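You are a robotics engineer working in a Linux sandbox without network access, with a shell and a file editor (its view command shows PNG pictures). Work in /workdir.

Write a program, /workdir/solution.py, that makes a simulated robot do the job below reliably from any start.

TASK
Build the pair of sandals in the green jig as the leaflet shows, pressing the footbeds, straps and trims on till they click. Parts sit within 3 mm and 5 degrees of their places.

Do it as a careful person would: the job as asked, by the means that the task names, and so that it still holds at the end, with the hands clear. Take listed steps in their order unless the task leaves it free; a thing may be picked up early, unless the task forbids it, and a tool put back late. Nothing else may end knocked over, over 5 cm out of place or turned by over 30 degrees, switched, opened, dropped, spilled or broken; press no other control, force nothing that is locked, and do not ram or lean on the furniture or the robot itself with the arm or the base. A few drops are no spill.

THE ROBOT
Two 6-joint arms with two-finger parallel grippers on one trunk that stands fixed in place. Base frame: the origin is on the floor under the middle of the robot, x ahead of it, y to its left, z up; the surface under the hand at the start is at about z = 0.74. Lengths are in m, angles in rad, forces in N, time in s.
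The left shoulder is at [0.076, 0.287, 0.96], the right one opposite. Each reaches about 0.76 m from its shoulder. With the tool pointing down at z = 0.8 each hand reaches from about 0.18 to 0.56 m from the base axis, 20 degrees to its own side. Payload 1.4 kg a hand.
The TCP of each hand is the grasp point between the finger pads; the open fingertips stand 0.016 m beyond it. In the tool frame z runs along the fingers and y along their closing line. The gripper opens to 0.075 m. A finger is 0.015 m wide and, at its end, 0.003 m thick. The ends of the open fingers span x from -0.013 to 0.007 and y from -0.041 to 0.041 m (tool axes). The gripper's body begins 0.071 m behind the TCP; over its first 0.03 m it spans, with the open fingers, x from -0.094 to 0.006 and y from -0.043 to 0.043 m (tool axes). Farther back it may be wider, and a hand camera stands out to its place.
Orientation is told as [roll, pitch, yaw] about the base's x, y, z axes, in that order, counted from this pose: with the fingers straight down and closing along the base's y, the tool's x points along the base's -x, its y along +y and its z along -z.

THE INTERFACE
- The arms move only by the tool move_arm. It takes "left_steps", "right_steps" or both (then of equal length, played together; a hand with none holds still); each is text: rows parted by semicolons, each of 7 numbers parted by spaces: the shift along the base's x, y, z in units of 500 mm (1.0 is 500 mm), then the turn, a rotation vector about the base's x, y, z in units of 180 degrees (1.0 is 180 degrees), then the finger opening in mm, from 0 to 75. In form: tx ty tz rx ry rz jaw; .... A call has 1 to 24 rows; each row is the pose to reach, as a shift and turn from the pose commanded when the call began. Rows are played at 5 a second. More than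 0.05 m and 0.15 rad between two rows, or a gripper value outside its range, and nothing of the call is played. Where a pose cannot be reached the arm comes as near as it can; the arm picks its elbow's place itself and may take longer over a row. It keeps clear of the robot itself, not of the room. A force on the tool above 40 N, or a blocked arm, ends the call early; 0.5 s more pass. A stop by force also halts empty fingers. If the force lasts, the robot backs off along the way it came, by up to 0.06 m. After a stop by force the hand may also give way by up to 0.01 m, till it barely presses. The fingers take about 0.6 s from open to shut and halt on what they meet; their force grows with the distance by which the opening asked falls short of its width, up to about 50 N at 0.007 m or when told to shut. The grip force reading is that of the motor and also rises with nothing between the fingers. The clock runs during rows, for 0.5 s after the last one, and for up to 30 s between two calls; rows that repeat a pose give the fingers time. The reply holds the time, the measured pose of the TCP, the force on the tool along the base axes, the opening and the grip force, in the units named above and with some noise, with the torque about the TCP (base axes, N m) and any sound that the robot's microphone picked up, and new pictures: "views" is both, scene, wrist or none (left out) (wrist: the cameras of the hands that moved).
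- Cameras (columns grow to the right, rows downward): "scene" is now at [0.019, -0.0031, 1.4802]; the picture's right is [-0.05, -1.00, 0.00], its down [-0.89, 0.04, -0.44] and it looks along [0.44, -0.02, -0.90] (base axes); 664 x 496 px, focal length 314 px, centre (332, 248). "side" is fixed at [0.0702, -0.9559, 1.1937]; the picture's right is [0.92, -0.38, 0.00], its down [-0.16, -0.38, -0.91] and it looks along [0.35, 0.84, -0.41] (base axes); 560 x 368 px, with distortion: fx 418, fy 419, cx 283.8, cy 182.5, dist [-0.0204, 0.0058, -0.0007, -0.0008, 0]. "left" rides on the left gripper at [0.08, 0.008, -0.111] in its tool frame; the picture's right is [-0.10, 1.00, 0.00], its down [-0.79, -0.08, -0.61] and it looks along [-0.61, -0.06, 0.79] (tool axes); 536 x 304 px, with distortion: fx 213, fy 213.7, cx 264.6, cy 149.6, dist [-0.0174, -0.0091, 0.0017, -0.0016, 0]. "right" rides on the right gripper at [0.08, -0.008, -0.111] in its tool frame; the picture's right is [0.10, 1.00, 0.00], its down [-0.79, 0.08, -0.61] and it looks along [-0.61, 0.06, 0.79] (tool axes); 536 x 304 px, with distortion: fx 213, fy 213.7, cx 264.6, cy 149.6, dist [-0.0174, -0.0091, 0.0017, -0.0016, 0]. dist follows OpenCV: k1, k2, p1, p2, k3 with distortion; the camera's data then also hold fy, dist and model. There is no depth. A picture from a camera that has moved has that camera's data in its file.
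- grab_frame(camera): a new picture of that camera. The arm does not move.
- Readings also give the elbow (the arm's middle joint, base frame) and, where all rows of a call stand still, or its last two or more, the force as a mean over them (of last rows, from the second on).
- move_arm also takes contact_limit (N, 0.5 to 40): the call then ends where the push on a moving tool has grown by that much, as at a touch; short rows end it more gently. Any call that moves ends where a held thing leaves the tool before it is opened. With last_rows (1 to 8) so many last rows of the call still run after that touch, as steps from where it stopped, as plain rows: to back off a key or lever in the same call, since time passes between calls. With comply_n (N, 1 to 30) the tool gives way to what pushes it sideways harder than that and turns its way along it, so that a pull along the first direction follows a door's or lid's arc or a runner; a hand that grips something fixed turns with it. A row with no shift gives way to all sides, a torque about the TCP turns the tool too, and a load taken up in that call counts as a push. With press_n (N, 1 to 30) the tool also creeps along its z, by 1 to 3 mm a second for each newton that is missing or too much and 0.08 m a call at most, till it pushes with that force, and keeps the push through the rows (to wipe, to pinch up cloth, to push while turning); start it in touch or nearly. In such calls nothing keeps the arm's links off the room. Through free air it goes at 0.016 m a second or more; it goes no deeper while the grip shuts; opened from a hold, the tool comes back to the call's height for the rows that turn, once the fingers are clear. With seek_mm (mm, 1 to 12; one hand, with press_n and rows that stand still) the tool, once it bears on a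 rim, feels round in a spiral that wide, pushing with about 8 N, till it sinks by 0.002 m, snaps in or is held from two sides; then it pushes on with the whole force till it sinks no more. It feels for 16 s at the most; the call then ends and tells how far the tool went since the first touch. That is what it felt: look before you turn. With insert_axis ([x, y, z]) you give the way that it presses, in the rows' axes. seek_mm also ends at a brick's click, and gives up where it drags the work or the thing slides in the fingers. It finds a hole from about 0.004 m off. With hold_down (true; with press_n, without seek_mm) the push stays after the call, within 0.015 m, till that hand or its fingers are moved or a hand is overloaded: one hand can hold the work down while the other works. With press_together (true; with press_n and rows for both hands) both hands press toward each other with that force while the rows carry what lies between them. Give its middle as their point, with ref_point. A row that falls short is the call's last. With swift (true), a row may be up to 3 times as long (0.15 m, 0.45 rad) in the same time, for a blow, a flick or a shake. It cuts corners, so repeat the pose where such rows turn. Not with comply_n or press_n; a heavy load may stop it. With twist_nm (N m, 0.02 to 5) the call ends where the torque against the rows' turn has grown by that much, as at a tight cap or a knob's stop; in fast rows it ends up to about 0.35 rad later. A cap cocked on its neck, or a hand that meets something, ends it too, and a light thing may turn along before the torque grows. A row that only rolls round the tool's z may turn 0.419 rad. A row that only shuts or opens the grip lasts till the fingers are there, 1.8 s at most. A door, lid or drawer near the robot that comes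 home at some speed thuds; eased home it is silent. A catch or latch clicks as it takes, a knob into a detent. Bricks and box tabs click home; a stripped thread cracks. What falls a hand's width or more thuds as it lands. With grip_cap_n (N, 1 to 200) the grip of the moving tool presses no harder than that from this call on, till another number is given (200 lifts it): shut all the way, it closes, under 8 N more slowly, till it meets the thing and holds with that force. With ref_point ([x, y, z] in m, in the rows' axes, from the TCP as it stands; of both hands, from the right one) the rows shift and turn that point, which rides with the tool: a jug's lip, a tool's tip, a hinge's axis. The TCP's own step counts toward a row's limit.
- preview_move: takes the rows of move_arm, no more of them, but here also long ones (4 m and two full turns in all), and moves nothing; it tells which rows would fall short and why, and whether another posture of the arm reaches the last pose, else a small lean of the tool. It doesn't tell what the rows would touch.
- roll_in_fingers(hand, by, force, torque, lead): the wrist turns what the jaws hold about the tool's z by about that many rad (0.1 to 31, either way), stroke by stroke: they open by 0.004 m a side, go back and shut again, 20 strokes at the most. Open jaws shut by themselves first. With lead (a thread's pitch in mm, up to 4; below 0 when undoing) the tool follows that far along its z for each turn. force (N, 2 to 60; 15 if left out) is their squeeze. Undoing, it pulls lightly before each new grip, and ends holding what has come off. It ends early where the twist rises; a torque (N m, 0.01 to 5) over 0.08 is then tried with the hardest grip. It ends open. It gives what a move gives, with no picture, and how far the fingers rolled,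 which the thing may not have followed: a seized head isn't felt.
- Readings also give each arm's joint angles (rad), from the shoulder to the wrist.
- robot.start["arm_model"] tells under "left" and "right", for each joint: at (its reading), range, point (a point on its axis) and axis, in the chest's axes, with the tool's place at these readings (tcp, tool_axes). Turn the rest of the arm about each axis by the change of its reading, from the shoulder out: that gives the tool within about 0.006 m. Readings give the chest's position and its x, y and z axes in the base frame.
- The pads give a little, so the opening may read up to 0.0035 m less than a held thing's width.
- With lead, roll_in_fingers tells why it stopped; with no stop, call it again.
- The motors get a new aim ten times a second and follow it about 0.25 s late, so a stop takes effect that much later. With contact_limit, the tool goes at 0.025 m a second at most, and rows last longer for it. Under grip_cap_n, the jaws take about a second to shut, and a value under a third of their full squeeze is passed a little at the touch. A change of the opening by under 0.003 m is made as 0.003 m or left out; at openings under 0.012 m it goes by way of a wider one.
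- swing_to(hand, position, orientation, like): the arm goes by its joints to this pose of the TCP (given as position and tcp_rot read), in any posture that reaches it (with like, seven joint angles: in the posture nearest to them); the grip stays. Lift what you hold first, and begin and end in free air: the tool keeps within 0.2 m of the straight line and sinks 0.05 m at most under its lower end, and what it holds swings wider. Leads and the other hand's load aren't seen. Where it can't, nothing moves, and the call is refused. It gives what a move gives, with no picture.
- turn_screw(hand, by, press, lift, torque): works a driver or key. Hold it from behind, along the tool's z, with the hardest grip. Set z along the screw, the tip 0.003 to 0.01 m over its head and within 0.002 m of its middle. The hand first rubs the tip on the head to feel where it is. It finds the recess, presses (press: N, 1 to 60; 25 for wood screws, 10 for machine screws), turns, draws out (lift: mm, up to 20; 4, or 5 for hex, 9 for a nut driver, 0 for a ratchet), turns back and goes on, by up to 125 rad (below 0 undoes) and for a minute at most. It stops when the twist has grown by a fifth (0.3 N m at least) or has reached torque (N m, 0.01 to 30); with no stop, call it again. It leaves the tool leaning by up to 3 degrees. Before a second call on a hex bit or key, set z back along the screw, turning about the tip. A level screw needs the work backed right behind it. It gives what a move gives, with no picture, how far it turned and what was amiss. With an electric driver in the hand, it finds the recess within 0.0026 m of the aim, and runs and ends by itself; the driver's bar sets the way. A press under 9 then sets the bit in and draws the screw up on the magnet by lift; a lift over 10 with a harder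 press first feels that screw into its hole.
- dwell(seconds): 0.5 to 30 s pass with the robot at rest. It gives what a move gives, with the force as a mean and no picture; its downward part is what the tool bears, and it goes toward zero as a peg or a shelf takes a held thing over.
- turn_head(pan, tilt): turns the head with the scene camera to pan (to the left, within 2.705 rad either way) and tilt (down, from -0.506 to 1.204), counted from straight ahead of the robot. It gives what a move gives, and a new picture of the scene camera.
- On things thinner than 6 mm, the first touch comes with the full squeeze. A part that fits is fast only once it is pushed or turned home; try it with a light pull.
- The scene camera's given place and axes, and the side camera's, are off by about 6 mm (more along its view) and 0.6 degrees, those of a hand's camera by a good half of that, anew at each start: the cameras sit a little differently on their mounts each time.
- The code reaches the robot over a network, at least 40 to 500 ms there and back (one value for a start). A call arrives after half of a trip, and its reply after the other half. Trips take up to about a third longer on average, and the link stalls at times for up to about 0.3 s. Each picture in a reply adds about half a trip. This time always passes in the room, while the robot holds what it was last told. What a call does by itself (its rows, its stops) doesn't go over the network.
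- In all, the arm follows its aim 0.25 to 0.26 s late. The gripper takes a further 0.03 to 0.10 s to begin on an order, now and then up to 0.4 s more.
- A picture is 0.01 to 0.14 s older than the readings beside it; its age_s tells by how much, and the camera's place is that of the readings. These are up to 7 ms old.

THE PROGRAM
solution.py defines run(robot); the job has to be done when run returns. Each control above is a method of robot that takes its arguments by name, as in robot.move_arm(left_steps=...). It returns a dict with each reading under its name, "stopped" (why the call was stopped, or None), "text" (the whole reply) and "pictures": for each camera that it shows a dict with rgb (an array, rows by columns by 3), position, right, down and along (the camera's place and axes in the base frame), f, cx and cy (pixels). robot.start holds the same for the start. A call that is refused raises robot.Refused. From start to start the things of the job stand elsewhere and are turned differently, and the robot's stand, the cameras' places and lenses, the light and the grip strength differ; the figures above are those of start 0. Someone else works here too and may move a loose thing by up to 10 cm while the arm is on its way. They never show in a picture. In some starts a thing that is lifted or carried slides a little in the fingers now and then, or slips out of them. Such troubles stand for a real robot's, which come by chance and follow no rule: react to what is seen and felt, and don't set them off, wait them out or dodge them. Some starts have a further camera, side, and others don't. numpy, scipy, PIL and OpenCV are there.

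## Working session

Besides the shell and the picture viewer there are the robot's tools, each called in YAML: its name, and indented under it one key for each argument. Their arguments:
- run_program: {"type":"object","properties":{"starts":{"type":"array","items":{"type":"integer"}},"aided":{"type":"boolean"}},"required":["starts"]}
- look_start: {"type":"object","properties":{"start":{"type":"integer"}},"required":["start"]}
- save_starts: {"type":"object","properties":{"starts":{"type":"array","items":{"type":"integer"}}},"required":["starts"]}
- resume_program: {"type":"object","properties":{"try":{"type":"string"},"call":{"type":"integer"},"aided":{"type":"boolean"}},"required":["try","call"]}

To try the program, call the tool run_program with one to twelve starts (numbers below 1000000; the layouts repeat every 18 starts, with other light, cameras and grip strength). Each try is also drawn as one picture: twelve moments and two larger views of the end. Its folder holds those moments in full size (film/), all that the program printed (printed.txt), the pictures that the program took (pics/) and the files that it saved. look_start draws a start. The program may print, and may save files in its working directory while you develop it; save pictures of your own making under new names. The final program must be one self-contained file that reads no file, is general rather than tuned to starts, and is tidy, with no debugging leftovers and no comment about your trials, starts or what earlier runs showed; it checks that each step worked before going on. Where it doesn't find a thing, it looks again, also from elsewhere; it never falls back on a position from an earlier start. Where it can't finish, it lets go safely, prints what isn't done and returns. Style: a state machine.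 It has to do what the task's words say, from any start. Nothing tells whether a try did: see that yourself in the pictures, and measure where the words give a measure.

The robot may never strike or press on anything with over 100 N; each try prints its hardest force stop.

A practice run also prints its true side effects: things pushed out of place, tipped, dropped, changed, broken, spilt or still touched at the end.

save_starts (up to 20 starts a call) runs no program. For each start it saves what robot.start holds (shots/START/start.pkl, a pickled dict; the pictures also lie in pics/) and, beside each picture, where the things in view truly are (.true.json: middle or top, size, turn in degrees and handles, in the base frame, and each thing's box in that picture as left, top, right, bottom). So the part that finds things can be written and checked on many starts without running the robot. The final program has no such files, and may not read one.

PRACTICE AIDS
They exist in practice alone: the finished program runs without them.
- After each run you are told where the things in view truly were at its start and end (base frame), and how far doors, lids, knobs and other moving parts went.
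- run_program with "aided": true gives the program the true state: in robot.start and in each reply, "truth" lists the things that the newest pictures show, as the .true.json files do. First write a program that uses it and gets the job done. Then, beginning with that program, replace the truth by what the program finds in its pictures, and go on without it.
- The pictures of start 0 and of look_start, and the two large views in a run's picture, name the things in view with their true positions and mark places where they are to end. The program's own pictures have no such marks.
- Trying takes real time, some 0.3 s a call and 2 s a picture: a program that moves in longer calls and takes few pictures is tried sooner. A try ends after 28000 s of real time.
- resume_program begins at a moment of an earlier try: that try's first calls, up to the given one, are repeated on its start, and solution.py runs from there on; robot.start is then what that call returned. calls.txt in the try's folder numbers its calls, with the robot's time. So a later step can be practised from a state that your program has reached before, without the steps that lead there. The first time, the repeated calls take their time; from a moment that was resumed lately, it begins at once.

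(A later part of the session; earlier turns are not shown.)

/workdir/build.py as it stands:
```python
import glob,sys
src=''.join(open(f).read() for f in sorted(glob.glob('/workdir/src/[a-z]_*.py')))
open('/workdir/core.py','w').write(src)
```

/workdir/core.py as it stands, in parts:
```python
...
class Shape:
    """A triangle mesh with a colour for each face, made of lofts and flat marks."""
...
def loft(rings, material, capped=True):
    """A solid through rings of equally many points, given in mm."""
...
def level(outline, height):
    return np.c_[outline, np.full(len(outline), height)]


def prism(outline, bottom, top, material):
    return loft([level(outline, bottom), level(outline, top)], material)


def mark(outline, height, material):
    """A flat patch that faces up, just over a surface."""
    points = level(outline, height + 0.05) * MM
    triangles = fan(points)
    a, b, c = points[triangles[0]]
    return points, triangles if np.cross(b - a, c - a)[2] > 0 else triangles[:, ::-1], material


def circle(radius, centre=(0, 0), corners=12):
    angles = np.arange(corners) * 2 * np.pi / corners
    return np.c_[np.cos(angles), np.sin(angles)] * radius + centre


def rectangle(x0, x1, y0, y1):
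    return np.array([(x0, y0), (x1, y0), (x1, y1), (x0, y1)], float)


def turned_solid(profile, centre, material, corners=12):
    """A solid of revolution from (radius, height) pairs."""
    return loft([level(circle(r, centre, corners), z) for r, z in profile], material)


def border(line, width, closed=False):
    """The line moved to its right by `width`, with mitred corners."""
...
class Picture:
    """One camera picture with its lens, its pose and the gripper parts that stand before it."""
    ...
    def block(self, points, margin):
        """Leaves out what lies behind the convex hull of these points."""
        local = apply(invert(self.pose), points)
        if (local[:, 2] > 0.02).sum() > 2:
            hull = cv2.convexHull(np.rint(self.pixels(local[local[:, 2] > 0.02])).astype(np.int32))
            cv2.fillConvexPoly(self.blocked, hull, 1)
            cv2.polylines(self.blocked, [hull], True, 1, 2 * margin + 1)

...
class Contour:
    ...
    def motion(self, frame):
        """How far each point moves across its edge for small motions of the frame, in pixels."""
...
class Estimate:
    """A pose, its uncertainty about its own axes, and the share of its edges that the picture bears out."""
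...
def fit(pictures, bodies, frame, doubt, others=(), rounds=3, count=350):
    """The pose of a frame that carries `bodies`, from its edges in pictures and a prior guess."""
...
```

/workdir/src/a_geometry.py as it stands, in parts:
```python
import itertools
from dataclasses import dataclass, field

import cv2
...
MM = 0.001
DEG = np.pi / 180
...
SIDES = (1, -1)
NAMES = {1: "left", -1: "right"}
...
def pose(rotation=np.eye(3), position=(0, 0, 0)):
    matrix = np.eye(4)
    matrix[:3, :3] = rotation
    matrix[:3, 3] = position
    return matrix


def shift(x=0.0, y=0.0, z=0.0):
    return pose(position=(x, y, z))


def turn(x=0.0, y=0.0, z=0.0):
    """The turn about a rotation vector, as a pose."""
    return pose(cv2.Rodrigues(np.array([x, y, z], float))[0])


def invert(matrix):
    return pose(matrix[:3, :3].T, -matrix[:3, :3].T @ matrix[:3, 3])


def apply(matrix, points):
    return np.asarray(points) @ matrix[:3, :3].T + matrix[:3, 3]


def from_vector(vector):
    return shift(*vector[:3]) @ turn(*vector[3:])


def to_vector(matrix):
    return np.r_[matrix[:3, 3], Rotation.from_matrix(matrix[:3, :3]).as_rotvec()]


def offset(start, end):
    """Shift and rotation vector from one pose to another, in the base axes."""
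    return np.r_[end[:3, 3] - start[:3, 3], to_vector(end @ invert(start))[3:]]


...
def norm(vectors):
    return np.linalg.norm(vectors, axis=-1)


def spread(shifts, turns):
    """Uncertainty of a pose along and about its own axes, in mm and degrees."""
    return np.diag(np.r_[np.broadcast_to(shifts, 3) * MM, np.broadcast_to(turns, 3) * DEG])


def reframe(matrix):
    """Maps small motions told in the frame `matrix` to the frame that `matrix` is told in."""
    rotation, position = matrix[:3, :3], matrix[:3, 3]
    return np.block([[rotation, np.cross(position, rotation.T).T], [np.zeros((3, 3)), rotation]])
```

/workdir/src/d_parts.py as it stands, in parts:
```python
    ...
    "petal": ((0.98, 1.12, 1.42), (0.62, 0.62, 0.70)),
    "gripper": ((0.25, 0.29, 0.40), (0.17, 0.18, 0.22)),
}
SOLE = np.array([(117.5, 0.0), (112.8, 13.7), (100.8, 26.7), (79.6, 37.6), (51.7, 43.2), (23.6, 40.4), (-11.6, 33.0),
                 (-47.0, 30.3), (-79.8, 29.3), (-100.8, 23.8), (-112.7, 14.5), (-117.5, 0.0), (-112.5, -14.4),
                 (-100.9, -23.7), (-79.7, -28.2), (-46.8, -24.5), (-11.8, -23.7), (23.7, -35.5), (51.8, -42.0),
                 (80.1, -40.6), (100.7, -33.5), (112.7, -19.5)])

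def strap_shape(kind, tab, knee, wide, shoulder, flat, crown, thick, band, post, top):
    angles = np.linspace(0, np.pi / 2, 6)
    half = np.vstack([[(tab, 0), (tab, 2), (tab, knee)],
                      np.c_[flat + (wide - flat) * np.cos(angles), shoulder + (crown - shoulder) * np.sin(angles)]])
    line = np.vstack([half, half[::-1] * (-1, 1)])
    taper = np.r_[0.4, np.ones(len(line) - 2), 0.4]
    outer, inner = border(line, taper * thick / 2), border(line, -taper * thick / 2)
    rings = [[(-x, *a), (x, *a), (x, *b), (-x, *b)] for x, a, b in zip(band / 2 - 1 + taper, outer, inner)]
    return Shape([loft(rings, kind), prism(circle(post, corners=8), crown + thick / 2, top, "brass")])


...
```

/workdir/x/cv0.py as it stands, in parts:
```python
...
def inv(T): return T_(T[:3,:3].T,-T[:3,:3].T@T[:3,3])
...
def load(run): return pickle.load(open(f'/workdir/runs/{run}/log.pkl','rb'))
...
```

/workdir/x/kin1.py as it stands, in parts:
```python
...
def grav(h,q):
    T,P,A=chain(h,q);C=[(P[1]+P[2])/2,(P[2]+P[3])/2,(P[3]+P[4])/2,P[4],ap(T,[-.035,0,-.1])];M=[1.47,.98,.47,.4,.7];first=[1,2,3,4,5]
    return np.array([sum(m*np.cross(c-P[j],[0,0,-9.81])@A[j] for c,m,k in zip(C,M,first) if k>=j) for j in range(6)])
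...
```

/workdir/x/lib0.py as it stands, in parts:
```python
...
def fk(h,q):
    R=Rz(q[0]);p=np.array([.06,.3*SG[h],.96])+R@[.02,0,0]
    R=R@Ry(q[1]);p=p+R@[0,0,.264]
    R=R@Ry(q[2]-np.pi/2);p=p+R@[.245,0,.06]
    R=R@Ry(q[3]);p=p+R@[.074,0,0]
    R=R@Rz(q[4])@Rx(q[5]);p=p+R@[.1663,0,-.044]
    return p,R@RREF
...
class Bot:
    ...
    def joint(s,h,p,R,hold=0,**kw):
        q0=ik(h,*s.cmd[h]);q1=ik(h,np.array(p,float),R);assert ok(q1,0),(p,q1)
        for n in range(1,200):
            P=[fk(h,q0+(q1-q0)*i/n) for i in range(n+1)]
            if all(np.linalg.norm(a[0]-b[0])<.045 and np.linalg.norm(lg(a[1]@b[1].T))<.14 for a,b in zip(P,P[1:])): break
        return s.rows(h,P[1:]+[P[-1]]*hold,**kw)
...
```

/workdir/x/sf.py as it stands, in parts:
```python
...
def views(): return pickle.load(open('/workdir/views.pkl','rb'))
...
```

```bash
cd /workdir && cat > src/b_kinematics.py <<'E'


# ---------------------------------------------------------------- the arm's geometry

LINKS = np.array([(0.06, 0.3, 0.96), (0.02, 0, 0), (0, 0, 0.264), (0.245, 0, 0.06), (0.074, 0, 0), (0, 0, 0)])
JOINT_AXES = np.eye(3)[[2, 1, 1, 1, 2, 0]]
FLANGE = pose([[0, 0, 1], [0, 1, 0], [-1, 0, 0]], (0.1663, 0, -0.044))
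LOWEST = np.array([-2.58, -1.536, -1.536, -1.536, -1.536, -2.059])
HIGHEST = np.array([2.58, 2.059, 1.483, 1.536, 1.536, 2.059])
STRAIGHT_ELBOW = np.arctan2(0.06, 0.245) - np.pi / 2
MASSES = np.array([1.47, 0.98, 0.47, 0.4, 0.7])
STIFFNESS = np.array([80, 80, 80, 10, 10, 10])
DOWNWARD = turn(y=np.pi)


def chain(side, joints):
    """The tool's pose, the joints' places and their axes; `joints` may hold many postures."""
    joints = np.asarray(joints)
    frame = np.broadcast_to(np.eye(4), (*joints.shape[:-1], 4, 4))
    places, axes = [], []
    for link, axis, angle in zip(LINKS * (1, side, 1), JOINT_AXES, np.moveaxis(joints, -1, 0)):
        cross = np.pad(np.cross(np.eye(3), axis), (0, 1))
        sine, cosine = np.sin(angle)[..., None, None], np.cos(angle)[..., None, None]
        frame = frame @ (shift(*link) + sine * cross + (1 - cosine) * (cross @ cross))
        places.append(frame[..., :3, 3])
        axes.append(frame[..., :3, :3] @ axis)
    return frame @ FLANGE, np.stack(places, -2), np.stack(axes, -2)


def solve(side, tool):
    """The joint angles for one or many poses of the tool; out of reach, the elbow is straight."""
    frame = tool @ invert(FLANGE)
    x, y, z = np.moveaxis(frame[..., :3, 3] - LINKS[0] * (1, side, 1), -1, 0)
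    azimuth = np.arctan2(y, x)
    cosine, sine = np.cos(azimuth)[..., None], np.sin(azimuth)[..., None]
    outward = cosine * frame[..., 0, :3] + sine * frame[..., 1, :3]
    sideways = cosine * frame[..., 1, :3] - sine * frame[..., 0, :3]
    pitch = np.arctan2(-frame[..., 2, 0], outward[..., 0])
    reach = np.hypot(x, y) - LINKS[1, 0] - LINKS[4, 0] * np.cos(pitch)
    rise = z + LINKS[4, 0] * np.sin(pitch)
    upper, lower = norm(LINKS[2:4])
    bend = np.arccos(np.clip((reach ** 2 + rise ** 2 - upper ** 2 - lower ** 2) / (2 * upper * lower), -1, 1))
    shoulder = np.arctan2(reach, rise) - np.arctan2(lower * np.sin(bend), upper + lower * np.cos(bend))
    elbow = bend + STRAIGHT_ELBOW
    return np.stack([azimuth, shoulder, elbow, pitch - shoulder - elbow, np.arcsin(np.clip(sideways[..., 0], -1, 1)),
                     np.arctan2(-sideways[..., 2], sideways[..., 1])], -1)


def leeway(joints):
    """How far a posture is from the joints' limits and from a straight elbow, in rad."""
    limits = np.minimum(joints - LOWEST, HIGHEST - joints).min(-1)
    return np.minimum(limits, (joints[..., 2] - STRAIGHT_ELBOW - 0.4) / 2)


def screws(side, joints):
    """Shift of the base origin and turn that each joint gives the hand, as columns."""
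    _, places, axes = chain(side, joints)
    return np.c_[np.cross(places, axes), axes].T


def torques(side, joints, point, force):
    """What a force at a point does about each joint."""
    return np.r_[force, np.cross(point, force)] @ screws(side, joints)[[0, 1, 2, 3, 4, 5]]


def weight_torques(side, joints):
    tool, places, axes = chain(side, joints)
    centres = np.vstack([(places[1:5] + places[2:]) / 2, apply(tool, (-0.035, 0, -0.1))])
    moments = np.cross(centres[None] - places[:, None], (0, 0, -9.81)) * MASSES[:, None]
    return np.triu(np.einsum("jkc,jc->jk", moments, axes), -1).sum(1)
E
sed -i 's/ @ screws(side, joints)\[\[0, 1, 2, 3, 4, 5\]\]/ @ screws(side, joints)/' src/b_kinematics.py
python3 - <<'E'
s=open('/workdir/src/d_parts.py').read()
s=s[:s.index('\n\ndef strap_shape')]
s+='''
SOLE_HEIGHTS = {"outsole": 6, "cork": 20, "footbed": 10.5}
PEGS = ((49, 0), (-84.4, 0))
PINS = ((123.4, 0), (85, 40.8), (85, -45.2), (-80.2, 35), (-80.2, -33.9), (-123.4, 0))
SANDAL_SPACING = 58.1
PLATE = 8


class Strap(NamedTuple):
    """Where along the sandal it stands, its width, and the middle line of one leg."""
    station: float
    band: float
    tab: float
    wide: float
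    shoulder: float
    crown: float


STRAPS = {"toe": Strap(71.9, 24, 30.1, 30.8, 16.5, 35.6), "instep": Strap(26.1, 26, 26.8, 30.1, 24.8, 51.5),
          "ankle": Strap(-51.5, 22, 19.6, 29.7, 34, 69.6)}
TAB, WALL, POST = 7.6, 3, 4.8
TRIMS = {"flower": "toe", "buckle": "instep", "dome": "ankle"}
KINDS = (*SOLE_HEIGHTS, *STRAPS, *TRIMS)

# Cross sections of a finger: tool z, then inner and outer y beyond the opening, then x of its back and front.
FINGER = np.array([(15.8, 0.15, 2.85, -4.9, 5.7), (2.7, 0.1, 5.15, -16.8, 5.75), (-11.5, 1.05, 7.4, -30.2, 6.05),
                   (-47.2, 2.75, 22.2, -60.2, 6.2), (-62, 4.2, 22, -62, 6.2)])


def sole_shape(kind, side):
    height = SOLE_HEIGHTS[kind]
    pieces = [prism(SOLE * (1, side), 0, height, kind)]
    if kind == "outsole":
        pieces += [turned_solid([(3.8, height), (3.8, 32), (2.3, 35)], peg, kind, 8) for peg in PEGS]
    elif kind == "cork":
        pieces += [mark(circle(4.5, peg), height, "hole") for peg in PEGS]
    else:
        for strap, leg in itertools.product(STRAPS.values(), SIDES):
            slot = rectangle(-0.6 - strap.band / 2, 0.6 + strap.band / 2, -2.1, 2.1)
            pieces.append(mark(slot + (strap.station, leg * strap.tab), height, "hole"))
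    return Shape(pieces)


def strap_shape(kind):
    _, band, tab, wide, shoulder, crown = STRAPS[kind]
    angles = np.linspace(0, np.pi / 2, 6)
    arch = np.c_[7.6 + (wide - 7.6) * np.cos(angles), shoulder + (crown - shoulder) * np.sin(angles)]
    half = np.vstack([[(tab, 0), (tab, 2), (tab, TAB)], arch])
    line = np.vstack([half, half[::-1] * (-1, 1)])
    taper = np.r_[0.4, np.ones(len(line) - 2), 0.4]
    outer, inner = border(line, taper * WALL / 2), border(line, -taper * WALL / 2)
    rings = [[(-x, *a), (x, *a), (x, *b), (-x, *b)] for x, a, b in zip(band / 2 - 1 + taper, outer, inner)]
    top = crown + WALL / 2
    return Shape([loft(rings, kind), prism(circle(2.2, corners=8), top, top + POST, "brass")])


def ball(radius, half_height, centre, material):
    angles = np.radians([-70, -35, 0, 35, 70])
    profile = np.c_[radius * np.cos(angles), centre[2] + half_height * np.sin(angles)]
    return turned_solid(profile, centre[:2], material, 10)


def trim_shape(kind):
    if kind == "flower":
        petals = [ball(4.85, 2, (y, x, 5.5), "petal") for x, y in circle(9.35, corners=6)]
        return Shape([*petals, prism(circle(7), 0, 5.5, "petal"), ball(4.2, 3, (0, 0, 7), "brass")])
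    if kind == "buckle":
        corners = np.array([(1, 1), (-1, 1), (-1, -1), (1, -1)]) * (7, 9.5)
        path = np.vstack([circle(5.5, corner)[(3 * k + np.arange(4)) % 12] for k, corner in enumerate(corners)])
        rings = [level(border(path, 1.8 * np.sin(angle), True), 7 - 1.8 * np.cos(angle))
                 for angle in np.linspace(0, 2 * np.pi, 9)]
        return Shape([loft(rings, "brass", False), prism(circle(7.2), 0, 5.6, "brass"),
                      prism(rectangle(-12.5, 12.5, -2.7, 2.7), 5.6, 8.5, "brass")], shiny=True)
    angles = np.radians([0, 25, 50, 75])
    profile = [(7.5, 0), (7.5, 5.9), *np.c_[8 * np.cos(angles), 6 + 6 * np.sin(angles)]]
    return Shape([turned_solid(profile, (0, 0), "steel", 16)], shiny=True)


@functools.cache
def shape_of(kind, side):
    return sole_shape(kind, side) if kind in SOLE_HEIGHTS else strap_shape(kind) if kind in STRAPS else trim_shape(kind)


def jig_shape():
    pieces = [prism(rectangle(-134.8, 134.8, -124.8, 124.8), -PLATE, 0, "jig")]
    for side in SIDES:
        outline = SOLE * 1.004 + (0, SANDAL_SPACING)
        pieces += [mark(border(outline, 0.75, True) * (1, side), 0, "line"),
                   mark(border(outline, -0.4, True) * (1, side), 0.05, "jig")]
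        pieces += [prism(circle(3.65, (x, (y + SANDAL_SPACING) * side), 8), 0, 5, "brass") for x, y in PINS]
        pieces += [mark(circle(4, (123 * end, 113 * side), 8), 1, "line") for end in SIDES]
    return Shape(pieces)


JIG = jig_shape()
FINGERS = {leg: Shape([loft([level(rectangle(back, front, leg * inner, leg * outer), z)
                             for z, inner, outer, back, front in FINGER], "gripper")]) for leg in SIDES}


def fingers(tool, opening):
    return [(FINGERS[leg], tool @ shift(y=leg * opening / 2)) for leg in SIDES]


def seat(kind, side):
    """Where a part belongs, in the jig's frame."""
    if kind in TRIMS:
        return seat(TRIMS[kind], side) @ shift(z=(STRAPS[TRIMS[kind]].crown + WALL / 2) * MM)
    if kind in STRAPS:
        return seat("footbed", side) @ shift(STRAPS[kind].station * MM, 0, (SOLE_HEIGHTS["footbed"] - TAB) * MM)
    below = sum(SOLE_HEIGHTS[layer] for layer in KINDS[:KINDS.index(kind)])
    return shift(0, side * SANDAL_SPACING * MM, below * MM)
'''
s=s.replace('"gripper": ((0.25, 0.29, 0.40), (0.17, 0.18, 0.22))','"gripper": ((0.36, 0.40, 0.52), (0.27, 0.27, 0.31))')
open('/workdir/src/d_parts.py','w').write(s)
s=open('/workdir/src/a_geometry.py').read()
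s=s.replace('import itertools\nfrom dataclasses import dataclass, field\n','import functools\nimport itertools\nfrom dataclasses import dataclass, field\nfrom typing import NamedTuple\n')
open('/workdir/src/a_geometry.py','w').write(s)
E
cat > src/f_arm.py <<'E'


def hunt(picture, bodies, frame, doubt, enough, others=(), tries=40):
    """Fits from guesses all over a wide prior, till one of them is borne out."""
    guesses = np.random.default_rng(1).normal(size=(tries, doubt.shape[1]))
    guesses[0] = 0
    best = Estimate(frame, doubt)
    for guess in guesses:
        found = fit([picture], bodies, frame @ from_vector(doubt @ guess), doubt * 0.6, others)
        if found.support * found.length > best.support * best.length:
            best = found
        if best.support > enough:
            break
    return fit([picture], bodies, best.pose, doubt * 0.6, others) if best.support else best


# ---------------------------------------------------------------- where the hands truly are

BACKLASH = 0.003
# Of each joint: its offset, its give under load (rad per N m) and its lag behind the last motion.
USUAL_ERRORS = np.array([[0, 0, 0, 0, 0, 0], [0, 1, 3, 7, 7, 7], [-2, 0, 0, 0, -1, -1]]) / 1000
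ERROR_SPREADS = np.array([[25, 25, 25, 40, 40, 40], [0.01, 2, 3, 4, 4, 4], [1, 0.3, 0.3, 0.5, 1, 1]]) / 1000


def box(x0, x1, y0, y1, z0, z1):
    return np.array(list(itertools.product((x0, x1), (y0, y1), (z0, z1)))) * MM


class Arm:
    """One arm: its readings, what it was last told, and the errors that lie between readings and truth."""

    def __init__(self, side, reply):
        self.side, self.name = side, NAMES[side]
        self.errors = USUAL_ERRORS
        self.joints, self.slack, self.load = None, np.zeros(6), np.zeros(6)
        self.read(reply)
        self.aim, self.jaw = self.joints, self.opening
        self.lag = np.zeros(6)
        self.given_mount = invert(chain(side, self.joints)[0]) @ Picture(reply["pictures"][self.name]).pose
        self.fingertips = Estimate(invert(self.given_mount), reframe(self.given_mount) @ spread((2.2, 2.2, 4.5), 0.2))
        self.mount = self.given_mount

    def read(self, reply):
        rotation = pose(Rotation.from_euler("xyz", reply[self.name + "_tcp_rot"]).as_matrix())
        joints = solve(self.side, shift(*reply[self.name + "_position"]) @ rotation @ DOWNWARD)
        if self.joints is not None:
            self.slack = np.clip(self.slack + (joints - self.joints) / BACKLASH, -1, 1)
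        self.joints = joints
        self.opening = reply[self.name + "_grip_width"]
        self.force = np.array(reply[self.name + "_contact_force"])

    def causes(self, joints):
        return np.array([np.ones(6), weight_torques(self.side, joints) + self.load, self.slack])

    @property
    def tool(self):
        return chain(self.side, self.joints + (self.errors * self.causes(self.joints)).sum(0))[0]

    def joints_for(self, tool):
        """The readings at which the tool truly has this pose."""
        joints = solve(self.side, tool)
        return joints - (self.errors * self.causes(joints)).sum(0)

    def picture(self, reply):
        picture = Picture(reply["pictures"][self.name])
        picture.pose = self.tool @ self.mount
        width = 500 * self.opening + 27
        picture.block(apply(self.tool, box(-94, 8, -width, width, -56, -110)), 2)
        picture.block(apply(self.tool, box(-94, 8, -45, 45, -66, -130)), 2)
        return picture

    def find_fingers(self, picture):
        """Measures how the camera sits on the hand, from the fingers' outlines."""
        found = fit([picture], fingers(np.eye(4), self.opening), picture.pose @ self.fingertips.pose,
                    self.fingertips.doubt)
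        if found.support > 0.6:
            self.fingertips = Estimate(invert(picture.pose) @ found.pose, found.doubt, found.support)
            self.mount = invert(self.fingertips.pose)


class Calibration:
    """Finds the arms' errors and the jig's pose from all that the hands' cameras have seen of the jig."""

    def __init__(self, arms, jig):
        self.arms, self.first_guess, self.jig = arms, jig, jig
        self.sightings = []
        self.state, self.covariance = np.zeros(54), np.eye(54)
        self.jig_doubt = spread((15, 15, 2), (0.25, 0.25, 1.5))

    @staticmethod
    def columns(arm):
        return slice(6, 30) if arm.side > 0 else slice(30, 54)

    def predict(self, arm, joints, causes):
        """The jig as the camera should see it, and how that depends on the unknowns."""
        joints = joints + (arm.errors * causes).sum(0)
        tool = chain(arm.side, joints)[0]
        motions = reframe(invert(self.jig)) @ screws(arm.side, joints)
        at_tool = reframe(invert(self.jig) @ tool)
        slopes = np.zeros((6, 54))
        slopes[:, :6] = self.jig_doubt
        slopes[:, self.columns(arm)] = np.hstack([*(-motions * (causes * ERROR_SPREADS)[:, None]),
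                                                  at_tool @ arm.fingertips.doubt])
        scatter = np.hstack([motions * (0.0008, 0.0003, 0.0003, 0.0005, 0.0006, 0.0006), at_tool @ spread(0.25, 0.06)])
        return invert(tool @ arm.mount) @ self.jig, slopes, scatter @ scatter.T

    def doubt(self, arm):
        """How unsure the jig's pose is from where the camera stands now."""
        _, slopes, scatter = self.predict(arm, arm.joints, arm.causes(arm.joints))
        return np.linalg.cholesky(slopes @ self.covariance @ slopes.T + scatter)

    def add(self, arm, picture, found):
        self.sightings.append((arm, arm.joints, arm.causes(arm.joints), invert(picture.pose) @ found.pose,
                               found.doubt @ found.doubt.T))
        for _ in range(2 if len(self.sightings) < 12 else 1):
            self.improve()

    def improve(self):
        information, pull = np.eye(54), -self.state
        for arm, joints, causes, seen, noise in self.sightings:
            due, slopes, scatter = self.predict(arm, joints, causes)
            miss = to_vector(invert(due) @ seen)
            weights = np.linalg.inv(noise + scatter)
            if len(self.sightings) > 12:
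                weights /= 1 + miss @ weights @ miss / 40
            information += slopes.T @ weights @ slopes
            pull = pull + slopes.T @ weights @ miss
        self.covariance = np.linalg.inv(information)
        self.state = self.state + self.covariance @ pull
        self.jig = self.first_guess @ from_vector(self.jig_doubt @ self.state[:6])
        for arm in self.arms:
            own = self.state[self.columns(arm)]
            arm.errors = USUAL_ERRORS + own[:18].reshape(3, 6) * ERROR_SPREADS
            arm.mount = invert(arm.fingertips.pose @ from_vector(arm.fingertips.doubt @ own[18:]))
E
python3 build.py; cd x; cat > c1.py <<'E'
from sf import *
import lib0
np.set_printoptions(precision=1)
q=np.array([.3,.5,1.2,.4,.2,.7]);T=chain(1,q-[0,0,np.pi/2,0,0,0])[0];p,R=lib0.fk('left',q);assert np.allclose(T,pose(R,p));assert np.allclose(solve(1,T),q-[0,0,np.pi/2,0,0,0])
import kin1;assert np.allclose(weight_torques(1,solve(1,T)),kin1.grav('left',q))
KIND={'toe strap':'toe','instep strap':'instep','ankle strap':'ankle','leather flower':'flower','dress buckle':'buckle','dome stud':'dome'}
def true_part(t):
    n=t['name'];k=KIND.get(n) or n.split()[1];side=-1 if n.startswith('right') else 1
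    T=shift(*t['centre'])@turn(z=(t['yaw']+90)*DEG)
    if k in STRAPS and t['tilt']>45: T=T@turn(z=np.pi)@turn(y=np.pi/2)
    return k,side,T@shift(z=-t['size'][2]/2)
if __name__=='__main__':
  V=views()
  for run in sys.argv[1:]:
    L=load(run);arms={h:Arm(s,L[0]['o']) for s,h in NAMES.items()}
    for a in arms.values(): a.find_fingers(a.picture(L[0]['o']))
    J=[v for v in V if v['run']==run];C=Calibration(list(arms.values()),shift(.008,-.008,.008)@J[0]['J']);TT={v['i']:v['t'] for v in J if v['t']};n={h:0 for h in arms};t0=time.time();later=[];E=[]
    for i,e in enumerate(L[1:],1):
        for a in arms.values(): a.read(e['o'])
        for h in e['o']['pictures']:
            if h not in arms: continue
            a=arms[h];P=a.picture(e['o'])
            if e['tag']=='jig':
                n[h]+=1;D=C.doubt(a);F=fingers(a.tool,a.opening)
                f=hunt(P,[(JIG,np.eye(4))],C.jig,D*1.5,.7,F) if n[h]<4 else fit([P],[(JIG,np.eye(4))],C.jig,D*3,F,count=600)
                err=offset(a.tool,C.jig@invert(f.pose)@a.tool)*1000
                if n[h] in(1,2,3,5) and run==sys.argv[1]: print(h,n[h],'%.2f %d'%(f.support,f.length),err)
                if n[h]>8: E.append(err)
                if f.support>.6: C.add(a,P,f)
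            elif i in TT: later.append((a,a.joints,a.slack,a.opening,e['o'],TT[i]))
    print(run,'time %.0f'%(time.time()-t0),len(C.sightings),'pred rms',np.sqrt(np.mean(np.square(E),0)),'jig',to_vector(C.jig)*1000)
    for a in arms.values(): print('  ',(a.errors*1000).round(1).tolist(),to_vector(invert(a.given_mount)@a.mount)*1000)
    seen={}
    for a,a.joints,a.slack,a.opening,o,t in later:
        k,side,T=true_part(t);P=a.picture(o);f=hunt(P,[(shape_of(k,side),np.eye(4))],T,reframe(invert(T)@shift(*t['centre']))@spread((10,10,3),(.5,.5,2)),.7,fingers(a.tool,a.opening),8)
        if f.support>.65 and k not in TRIMS: seen.setdefault((a.name,k,*t['centre'][:2]),[]).append(offset(T,f.pose)[[0,1,2,5]]*1000)
    for k,v in seen.items(): print('  ',k,len(v),np.mean(v,0),np.std(v,0))
E
python3 c1.py 006_start10 006_start13 006_start1
```

```text
left 1 0.91 861 [ 10.4   6.2   9.7  64.9  -9.5 -45.6]
left 2 0.90 813 [ 1.3  0.1  0.4  1.3 -1.1  3.4]
left 3 0.88 981 [-1.5  1.8  0.3  0.6 -2.8  0. ]
left 5 0.85 1482 [-0.4 -0.7 -0.5  5.  -2.6 -0.3]
right 1 0.86 1041 [ -8.6  11.7   5.6   6.  -17.4 -16.7]
right 2 0.89 889 [-0.6  1.8  1.7 -9.  -7.9  0.7]
right 3 0.89 848 [ 1.9 -0.9  0.4 -0.1 -1.7 -2.7]
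right 5 0.85 1418 [-0.2  0.3  0.3 -0.7  1.4 -0.9]
006_start10 time 5 36 pred rms [0.6 0.7 0.5 3.5 2.3 1.9] jig [387.6  82.5 746.5  -0.8  11.2  24.3]
   [[10.0, -0.4, -5.2, 58.7, 55.0, 44.7], [0.0, 0.8, 2.2, 11.6, 8.9, 7.2], [-2.3, -0.3, 0.3, -0.2, -1.1, -0.7]] [ 0.4 -1.2  0.  -4.4  2.8 -0.3]
   [[32.1, 8.0, -7.3, 6.4, -11.4, 35.4], [0.0, 0.0, 0.5, 8.7, 6.6, 7.0], [-1.6, 0.1, 0.0, -0.0, -1.0, -0.6]] [ 0.9 -0.   2.5 -1.3 -1.2  1.7]
   ('left', 'outsole', 0.424, 0.28) 4 [-16.4  14.9   2.   23.8] [0.5 0.6 0.3 1.6]
   ('left', 'cork', 0.418, 0.39) 4 [-18.8  15.   -0.6  22.7] [0.4 0.3 0.3 2.1]
   ('left', 'footbed', 0.448, 0.624) 4 [-24.3  15.9   1.7  13.4] [0.6 0.3 0.6 1.5]
   ('left', 'toe', 0.246, 0.401) 2 [-19.6  11.4   1.2  27.7] [0.3 0.3 0.2 2. ]
   ('left', 'ankle', 0.243, 0.54) 2 [-21.3  11.4   3.1  22.8] [0.3 0.1 0.1 0.5]
   ('right', 'toe', 0.252, -0.231) 3 [-3.3  6.5 -1.3 20.6] [0.2 0.9 0.1 1.7]
   ('right', 'instep', 0.285, -0.434) 4 [ 2.1  4.7 -0.5 18.5] [0.5 0.2 0.1 3.1]
006_start13 time 4 35 pred rms [0.7 0.8 0.4 2.3 1.9 1.9] jig [495.3  29.6 743.2   1.5   9.6  18.7]
   [[5.8, 15.1, -21.2, 49.1, 55.5, -13.3], [0.0, 0.5, 1.3, 14.0, 7.7, 7.5], [-2.1, -0.1, 0.1, 0.4, -1.3, -1.0]] [ 1.1  1.5  1.7 -4.9  2.7  5.9]
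   [[38.2, 6.6, -2.7, -20.7, -38.0, -37.8], [0.0, 0.2, 0.5, 8.4, 9.2, 7.5], [-1.9, -0.2, 0.1, -0.1, -1.4, -1.0]] [-3.8  2.2 -7.6 -0.6  1.8 -0.4]
   ('left', 'outsole', 0.518, 0.225) 1 [-9.2 11.7 -1.2 13.6] [0. 0. 0. 0.]
   ('left', 'outsole', 0.6, 0.236) 3 [-9.3 13.3 -1.8 18.9] [0.8 0.7 0.3 1.3]
   ('left', 'cork', 0.544, 0.348) 4 [-11.1  14.7  -3.6  18.5] [0.8 0.3 0.7 4.2]
   ('left', 'footbed', 0.549, 0.488) 4 [-14.9  15.2  -2.   14.3] [0.3 0.6 0.4 1.7]
   ('left', 'toe', 0.337, 0.361) 3 [-9.2 11.9 -0.2 20.8] [0.4 0.2 0.5 2.7]
   ('left', 'instep', 0.345, 0.268) 2 [-9.6  9.8 -1.2 21.3] [0.2 0.3 0.4 4.5]
   ('left', 'ankle', 0.362, 0.474) 4 [-12.6  13.8  -0.2   5.8] [0.7 0.4 0.3 3.8]
   ('right', 'toe', 0.336, -0.253) 4 [ 1.7  3.8 -2.2 18.8] [0.5 0.6 0.3 4. ]
   ('right', 'instep', 0.339, -0.44) 4 [ 6.2  2.7 -1.3 15.3] [0.3 0.4 0.2 2.3]
006_start1 time 4 36 pred rms [0.7 0.7 0.5 3.2 1.9 2.3] jig [495.   16.3 744.1  -2.7  16.1  -2.8]
   [[4.4, 9.6, -5.9, 12.4, -26.0, 7.4], [0.0, 0.4, 0.5, 9.7, 10.4, 6.8], [-1.6, -0.1, -0.2, -0.4, -2.0, -0.8]] [-2.  -0.3 -0.1  1.1  1.9  0.2]
   [[0.1, -4.0, 6.5, 15.3, -27.2, 29.8], [0.0, 1.1, -0.3, 7.9, 13.3, 7.1], [-1.2, -0.4, 0.1, -0.3, -0.7, -0.3]] [-2.9 -0.4 -2.4 -3.6  3.4  0.7]
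   ('left', 'outsole', 0.497, 0.187) 4 [-5.6 -3.9 -0.9  2.1] [0.9 0.7 0.1 2.1]
   ('left', 'cork', 0.523, 0.336) 4 [-4.8 -2.3 -4.3 -7.1] [0.8 0.8 0.5 2.6]
   ('left', 'footbed', 0.698, 0.496) 4 [-5.2 -3.5 -6.1  0.4] [0.9 0.6 0.2 2.6]
   ('left', 'toe', 0.341, 0.326) 4 [-4.8 -2.3 -1.2 -1.3] [0.5 0.5 0.4 6.5]
   ('left', 'instep', 0.345, 0.244) 3 [ -4.5  -2.1  -0.7 -14.2] [0.7 0.4 0.8 8.1]
   ('left', 'ankle', 0.341, 0.516) 4 [-5.6 -1.5 -1.7  1.7] [0.7 0.3 0.2 3. ]
   ('right', 'toe', 0.353, -0.255) 4 [-7.1 -2.7 -0.9  5.8] [0.1 0.4 0.3 3.6]
   ('right', 'instep', 0.388, -0.533) 3 [-10.4  -3.3  -1.1   9.1] [0.4 0.4 0.3 2.3]
```

```bash
cd /workdir/x; cat > c2.py <<'E'
from c1 import *
V=views();OUT={}
for run in ['006_start1','006_start10','006_start13']:
    L=load(run);arms={h:Arm(s,L[0]['o']) for s,h in NAMES.items()}
    for a in arms.values(): a.find_fingers(a.picture(L[0]['o']))
    J=[v for v in V if v['run']==run];C=Calibration(list(arms.values()),shift(.008,-.008,.008)@J[0]['J']);TT={v['i']:v['t'] for v in J if v['t']};n={h:0 for h in arms};later=[];S=[]
    for i,e in enumerate(L[1:],1):
        for a in arms.values(): a.read(e['o'])
        for h in e['o']['pictures']:
            if h not in arms: continue
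            a=arms[h];P=a.picture(e['o'])
            if e['tag']=='jig':
                n[h]+=1;D=C.doubt(a);F=fingers(a.tool,a.opening)
                f=hunt(P,[(JIG,np.eye(4))],C.jig,D*1.5,.7,F);f=fit([P],[(JIG,np.eye(4))],f.pose,spread(5,2),F,count=900)
                if f.support>.6: C.add(a,P,f);S.append(dict(s=a.side,q=a.joints,c=a.causes(a.joints),rel=invert(P.pose)@f.pose,D=f.doubt,T=None))
            elif i in TT: later.append((a,a.joints,a.slack,a.opening,e['o'],TT[i]))
    for a,a.joints,a.slack,a.opening,o,t in later:
        k,side,T=true_part(t);P=a.picture(o);B=[(shape_of(k,side),np.eye(4))];F=fingers(a.tool,a.opening)
        f=hunt(P,B,T,reframe(invert(T)@shift(*t['centre']))@spread((10,10,3),(.5,.5,2)),.7,F,8)
        f=fit([P],B,f.pose,spread(5,2),F)
        if f.support>.65 and k not in TRIMS: S.append(dict(s=a.side,q=a.joints,c=a.causes(a.joints),rel=invert(P.pose)@f.pose,D=f.doubt,T=T))
    OUT[run]=S,{a.side:(a.fingertips.pose,a.fingertips.doubt) for a in arms.values()},C.jig
pickle.dump(OUT,open('/tmp/sight.pkl','wb'))
E
python3 c2.py; cat > c3.py <<'E'
from sf import *
np.set_printoptions(precision=1)
OUT=pickle.load(open('/tmp/sight.pkl','rb'))
def fkx(s,q,G):
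    T=np.eye(4)
    for l,ax,a,g in zip(LINKS*(1,s,1),JOINT_AXES,q,G): T=T@shift(*l)@from_vector(g)@turn(*ax*a)
    return T@FLANGE
def run(name,GP,show=False,es=ERROR_SPREADS):
  tot=[]
  for r,(S,M,J0) in OUT.items():
    J0=shift(*J0[:2,3],.748);idx=np.flatnonzero(GP.ravel());m=24+len(idx);n=6+2*m
    def parts(x,s):
        y=x[6:6+m] if s>0 else x[6+m:];G=np.zeros(36);G[idx]=y[24:]*GP.ravel()[idx]
        return USUAL_ERRORS+y[:18].reshape(3,6)*es,invert(M[s][0]@from_vector(M[s][1]@y[18:24])),G.reshape(6,6)
    def one(x,o):
        E,Mt,G=parts(x,o['s']);T=o['T'] if o['T'] is not None else J0@from_vector(spread((30,30,2),(.01,.01,2))@x[:6])
        return to_vector(invert(T)@fkx(o['s'],o['q']+(E*o['c']).sum(0),G)@Mt@o['rel'])
    x=np.zeros(n)
    for it in range(3):
        H=np.eye(n);g=-x;chi=[]
        for o in S:
            r0=one(x,o);cols=list(range(6))+list(range(6,6+m) if o['s']>0 else range(6+m,n));A=np.zeros((6,n))
            for c in cols: A[:,c]=(one(x+np.eye(n)[c]*1e-4,o)-r0)/1e-4
            N=o['D']@o['D'].T+(spread(.3,.06)**2 if o['T'] is None else spread(1,1)**2);W=np.linalg.inv(N);c2=r0@W@r0;chi.append(c2)
            if it>1: W/=1+c2/40
            H+=A.T@W@A;g-=A.T@W@r0
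        x=x+np.linalg.solve(H,g)
    R=np.array([one(x,o) for o in S])*1000;j=np.array([o['T'] is None for o in S])
    print(name,r[4:],'prior %.0f'%(x@x),'jig',1.48*np.median(abs(R[j]),0),'parts',1.48*np.median(abs(R[~j]),0)[:3],'J',(spread((30,30,2),(.01,.01,2))@x[:6]*1000)[[2,5]])
    if show:
        for s in SIDES:
            E,Mt,G=parts(x,s);print('    ',(E[:2]*1000).round(1).tolist(),(G.ravel()[idx]*1000).round(1).tolist())
Z=np.zeros((6,6))
run('none',Z)
G=Z.copy();G[0]=[.006]*3+[.015,.015,0];run('base',G,True)
G=Z.copy();G[1:,:3]=.003;run('lengths',G)
G=Z.copy();G[:,:3]=.003;G[:,3:]=.01;G[0,:3]=.006;run('all',G)
E
time python3 c3.py
```

```text
none start1 prior 31 jig [0.5 0.6 0.6 4.4 2.4 2.6] parts [0.8 3.2 2.1] J [-0.3 -1.2]
none start10 prior 100 jig [1.1 1.2 0.9 7.1 4.2 2.6] parts [7.8 8.2 3.7] J [-1.7 -3.8]
none start13 prior 83 jig [0.9 1.  0.7 3.8 6.4 2.1] parts [2.8 5.4 2. ] J [-1.8 -0. ]
base start1 prior 44 jig [0.6 0.5 0.3 2.8 1.3 1.8] parts [0.7 1.1 1. ] J [-1.7  1.2]
     [[7.6, 18.7, -4.2, 9.5, -28.2, 5.9], [0.0, 0.2, 0.3, 9.0, 11.4, 6.6]] [1.6, 1.4, -2.8, 3.2, -20.4]
     [[5.0, 1.5, 9.7, 11.4, -23.3, 32.7], [0.0, 0.8, -0.5, 6.8, 17.3, 7.3]] [4.3, 0.6, -3.7, -2.5, -18.6]
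base start10 prior 45 jig [0.4 0.4 0.5 3.  1.8 1.4] parts [0.7 0.8 1. ] J [-0.   0.3]
     [[-11.4, 3.4, 1.0, 58.6, 56.8, 48.1], [0.0, 1.0, 1.2, 11.9, 14.5, 7.5]] [15.3, -5.9, -2.7, -5.9, -16.3]
     [[4.2, -2.9, 3.5, 6.4, -10.1, 32.2], [0.0, 0.7, 0.3, 7.8, 13.0, 7.4]] [1.6, -1.3, -2.9, 1.2, -14.1]
base start13 prior 49 jig [0.5 0.6 0.3 3.6 2.2 1.3] parts [0.7 0.9 1. ] J [-1.3 -1.7]
     [[-10.9, 17.4, 0.3, 49.2, 51.7, -9.9], [0.0, 1.0, -1.2, 13.6, 15.5, 7.1]] [9.4, -3.5, -3.2, -6.7, -25.8]
     [[13.8, 3.6, 4.5, -20.0, -37.8, -40.6], [0.0, 0.6, 0.1, 7.8, 15.1, 7.5]] [-3.6, 1.9, -1.3, 1.7, -14.8]
lengths start1 prior 29 jig [0.6 0.7 0.5 4.3 2.  2.6] parts [0.9 2.9 2. ] J [ 0.1 -2.3]
lengths start10 prior 67 jig [1.  1.  0.5 5.  2.1 2.4] parts [4.3 5.4 3.1] J [-1.7  0.1]
lengths start13 prior 60 jig [1.1 0.8 0.5 2.9 1.7 2.1] parts [1.9 4.3 2.1] J [-1.8 -1.3]
all start1 prior 35 jig [0.5 0.6 0.2 3.2 1.2 1.6] parts [0.6 0.9 1. ] J [-1.8  1.1]
all start10 prior 35 jig [0.4 0.4 0.4 3.  1.7 1.3] parts [0.7 0.6 0.8] J [-0.7  0.5]
all start13 prior 44 jig [0.4 0.4 0.3 2.9 1.7 1.2] parts [0.8 0.7 0.9] J [-1.7 -1.6]
real	0m32.527s
user	0m31.716s
sys	0m0.058s
```

```bash
cd /workdir && python3 - <<'E'
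s=open('src/f_arm.py').read()
s=s.replace('''[0, 1, 3, 7, 7, 7]''','''[0, 0.7, 0.5, 9, 12, 7.5]''').replace('[0.01, 2, 3, 4, 4, 4]','[0.01, 1, 1.5, 4, 4, 3]').replace('[[25, 25, 25, 40, 40, 40]','[[20, 15, 15, 40, 40, 40]')
s=s.replace('''        self.errors = USUAL_ERRORS
''','''        self.errors, self.base = USUAL_ERRORS, np.eye(4)
''')
s=s.replace("return chain(self.side, self.joints + (self.errors * self.causes(self.joints)).sum(0))[0]","return self.base @ chain(self.side, self.joints + (self.errors * self.causes(self.joints)).sum(0))[0]")
s=s.replace('''        joints = solve(self.side, tool)
        return''','''        joints = solve(self.side, invert(self.base) @ tool)
        return''')
s=s[:s.index('class Calibration')]
s+='''class Calibration:
    """Finds the arms' errors and the jig's pose from all that the hands' cameras have seen of the jig.

    The unknowns: six of the jig and the trunk, then for each arm its joints' errors, its camera and its base.
    """

    JIG_DOUBT = spread((15, 15, 0), (0, 0, 2))[:, [0, 1, 5]]
    TRUNK_DOUBT = reframe(shift(z=LINKS[0, 2])) @ spread((0, 0, 4), (0.5, 1.2, 0))[:, 2:5]
    OWN = {1: slice(6, 36), -1: slice(36, 66)}

    def __init__(self, arms, jig):
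        self.arms, self.first_guess, self.jig = arms, jig, jig
        self.sightings = []
        self.state, self.covariance = np.zeros(66), np.eye(66)

    @staticmethod
    def base_doubt(arm):
        return reframe(shift(*LINKS[0] * (1, arm.side, 1))) @ spread(2, 0.25)

    def predict(self, arm, joints, causes):
        """The jig as the camera should see it, how that depends on the unknowns, and its scatter."""
        joints = joints + (arm.errors * causes).sum(0)
        tool = arm.base @ chain(arm.side, joints)[0]
        at_base, at_tool = reframe(invert(self.jig) @ arm.base), reframe(invert(self.jig) @ tool)
        motions = at_base @ screws(arm.side, joints)
        slopes = np.zeros((6, len(self.state)))
        slopes[:, :6] = np.c_[self.JIG_DOUBT, -at_base @ self.TRUNK_DOUBT]
        slopes[:, self.OWN[arm.side]] = np.hstack([*(-motions * (causes * ERROR_SPREADS)[:, None]),
                                                   at_tool @ arm.fingertips.doubt, -at_base @ self.base_doubt(arm)])
        scatter = np.c_[motions * (0.0008, 0.0003, 0.0003, 0.0005, 0.0006, 0.0006), at_tool @ spread(0.25, 0.08)]
        return invert(tool @ arm.mount) @ self.jig, slopes, scatter @ scatter.T

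    def doubt(self, arm):
        """How unsure the jig's pose is from where the camera stands now."""
        _, slopes, scatter = self.predict(arm, arm.joints, arm.causes(arm.joints))
        return np.linalg.cholesky(slopes @ self.covariance @ slopes.T + scatter)

    def add(self, arm, picture, found):
        self.sightings.append((arm, arm.joints, arm.causes(arm.joints), invert(picture.pose) @ found.pose,
                               found.doubt @ found.doubt.T))
        for _ in range(2 if len(self.sightings) < 12 else 1):
            self.improve()

    def improve(self):
        information, pull = np.eye(len(self.state)), -self.state
        for arm, joints, causes, seen, noise in self.sightings:
            due, slopes, scatter = self.predict(arm, joints, causes)
            miss = to_vector(invert(due) @ seen)
            weights = np.linalg.inv(noise + scatter)
            if len(self.sightings) > 12:
                weights /= 1 + miss @ weights @ miss / 40
            information += slopes.T @ weights @ slopes
            pull = pull + slopes.T @ weights @ miss
        self.covariance = np.linalg.inv(information)
        self.state = self.state + self.covariance @ pull
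        self.jig = self.first_guess @ from_vector(self.JIG_DOUBT @ self.state[:3])
        for arm in self.arms:
            errors, camera, base = np.split(self.state[self.OWN[arm.side]], (18, 24))
            arm.errors = USUAL_ERRORS + errors.reshape(3, 6) * ERROR_SPREADS
            arm.mount = invert(arm.fingertips.pose @ from_vector(arm.fingertips.doubt @ camera))
            arm.base = from_vector(self.TRUNK_DOUBT @ self.state[3:6] + self.base_doubt(arm) @ base)
'''
open('src/f_arm.py','w').write(s)
s=open('src/d_parts.py').read().replace('PLATE = 8','PLATE = 6.5');open('src/d_parts.py','w').write(s)
E
python3 build.py; cd x; sed -i 's/shift(.008,-.008,.008)/shift(.008,-.008,.0065)/' c1.py; python3 c1.py 006_start10 006_start13 006_start1 | grep -v "^right\|^left"
```

```text
006_start10 time 4 36 pred rms [0.5 0.8 0.7 3.2 2.6 1.9] jig [390.3  81.1 746.5   0.    0.   20.5]
   [[9.7, -2.1, -0.1, 60.7, 55.1, 48.4], [0.0, 1.0, 1.3, 12.2, 13.7, 7.7], [-2.1, -0.3, 0.2, -0.3, -1.2, -0.6]] [ 0.5 -1.2  0.2 -4.   2.6 -0.3]
   [[24.8, -3.0, -0.7, 10.6, -11.6, 33.1], [0.0, 0.6, 0.3, 8.8, 13.2, 7.7], [-1.4, 0.1, -0.1, -0.1, -1.0, -0.8]] [ 0.9 -0.   2.4 -1.6 -0.8  1.6]
   ('left', 'outsole', 0.424, 0.28) 4 [-13.8  12.9   2.3  19.5] [0.4 0.6 0.3 0.5]
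   ('left', 'cork', 0.418, 0.39) 4 [-16.3  12.6  -0.5  19.8] [0.4 0.3 0.4 1.4]
   ('left', 'footbed', 0.448, 0.624) 4 [-21.7  13.1   1.5   9.7] [0.7 0.4 0.5 1.5]
   ('left', 'toe', 0.246, 0.401) 2 [-17.3   8.6  -0.8  25. ] [0.2 0.2 0.1 3. ]
   ('left', 'ankle', 0.243, 0.54) 2 [-18.7   8.4   0.4  23.4] [0.3 0.2 0.  1.1]
   ('right', 'toe', 0.252, -0.231) 3 [-2.9  7.3 -4.3 16.7] [0.  0.7 0.  2.2]
   ('right', 'instep', 0.285, -0.434) 4 [ 1.2  6.9 -4.  14.8] [0.4 0.2 0.2 3. ]
006_start13 time 4 35 pred rms [0.7 0.8 0.5 2.4 2.1 1.8] jig [498.3  28.4 746.5   0.    0.   16.3]
   [[7.3, 20.6, -14.2, 50.9, 53.7, -8.6], [0.0, 0.7, -0.1, 15.3, 14.8, 7.6], [-2.1, -0.1, 0.1, 0.4, -0.9, -1.0]] [ 1.   1.6  1.8 -4.1  3.5  5.8]
   [[30.7, 7.9, -3.3, -20.6, -36.9, -41.4], [0.0, 0.1, 0.5, 8.2, 14.1, 7.8], [-1.8, -0.2, 0.0, -0.1, -1.2, -1.0]] [-3.8  2.1 -7.6 -0.8  2.  -0.3]
   ('left', 'outsole', 0.518, 0.225) 1 [-6.6  9.4  1.6 11.1] [0. 0. 0. 0.]
   ('left', 'outsole', 0.6, 0.236) 3 [-6.7 11.2  1.8 16. ] [0.7 0.7 0.4 2. ]
   ('left', 'cork', 0.544, 0.348) 4 [-8.6 12.1 -1.1 17.2] [1.1 0.2 0.9 2. ]
   ('left', 'footbed', 0.549, 0.488) 4 [-12.2  12.1  -0.7  11. ] [0.4 0.4 0.4 1.2]
   ('left', 'toe', 0.337, 0.361) 3 [-7.   9.  -0.2 18.4] [0.5 0.4 0.5 0.8]
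   ('left', 'instep', 0.345, 0.268) 2 [-7.2  7.7 -0.1 17.1] [0.3 0.4 0.2 6.1]
   ('left', 'ankle', 0.362, 0.474) 4 [-9.9 10.  -1.1  5.7] [0.6 0.4 0.1 2.4]
   ('right', 'toe', 0.336, -0.253) 4 [ 3.3  3.4  0.2 16.3] [0.4 0.6 0.3 3.2]
   ('right', 'instep', 0.339, -0.44) 4 [ 6.8  2.1  1.4 11.1] [0.2 0.4 0.2 0.9]
006_start1 time 4 36 pred rms [0.6 0.6 0.6 3.4 2.1 2.1] jig [498.7  16.8 746.5   0.    0.   -3.5]
   [[3.5, 9.3, -7.2, 11.5, -28.7, 6.9], [0.0, 0.4, 0.5, 10.5, 12.9, 7.4], [-1.7, -0.1, -0.2, -0.3, -1.7, -0.9]] [-2.  -0.4  0.1  1.   1.8  0.3]
   [[0.9, 1.5, 3.7, 12.4, -24.4, 31.8], [0.0, 0.7, -0.1, 8.2, 15.1, 7.5], [-1.4, -0.4, -0.0, -0.2, -0.7, -0.3]] [-2.9 -0.5 -2.2 -3.5  3.3  1. ]
   ('left', 'outsole', 0.497, 0.187) 4 [-1.2 -3.1  2.6 -0.8] [0.9 0.7 0.3 1.8]
   ('left', 'cork', 0.523, 0.336) 4 [-0.1 -1.2  0.4 -5.6] [0.5 0.8 0.4 0.9]
   ('left', 'footbed', 0.698, 0.496) 4 [-0.7 -2.3  2.7 -2.8] [0.9 0.7 0.2 1.1]
   ('left', 'toe', 0.341, 0.326) 4 [-0.3 -1.1  0.4 -7.6] [0.5 0.6 0.2 2.7]
   ('left', 'instep', 0.345, 0.244) 3 [ -1.   -1.3   0.3 -15.2] [0.6 0.5 0.8 5.7]
   ('left', 'ankle', 0.341, 0.516) 4 [-1.   0.5  1.8  0.9] [0.8 0.2 0.2 3. ]
   ('right', 'toe', 0.353, -0.255) 4 [-2.8 -2.8 -0.9  6. ] [0.1 0.4 0.3 3.6]
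   ('right', 'instep', 0.388, -0.533) 3 [-5.2 -5.3 -0.5  4.1] [0.3 1.4 1.  0.6]
```

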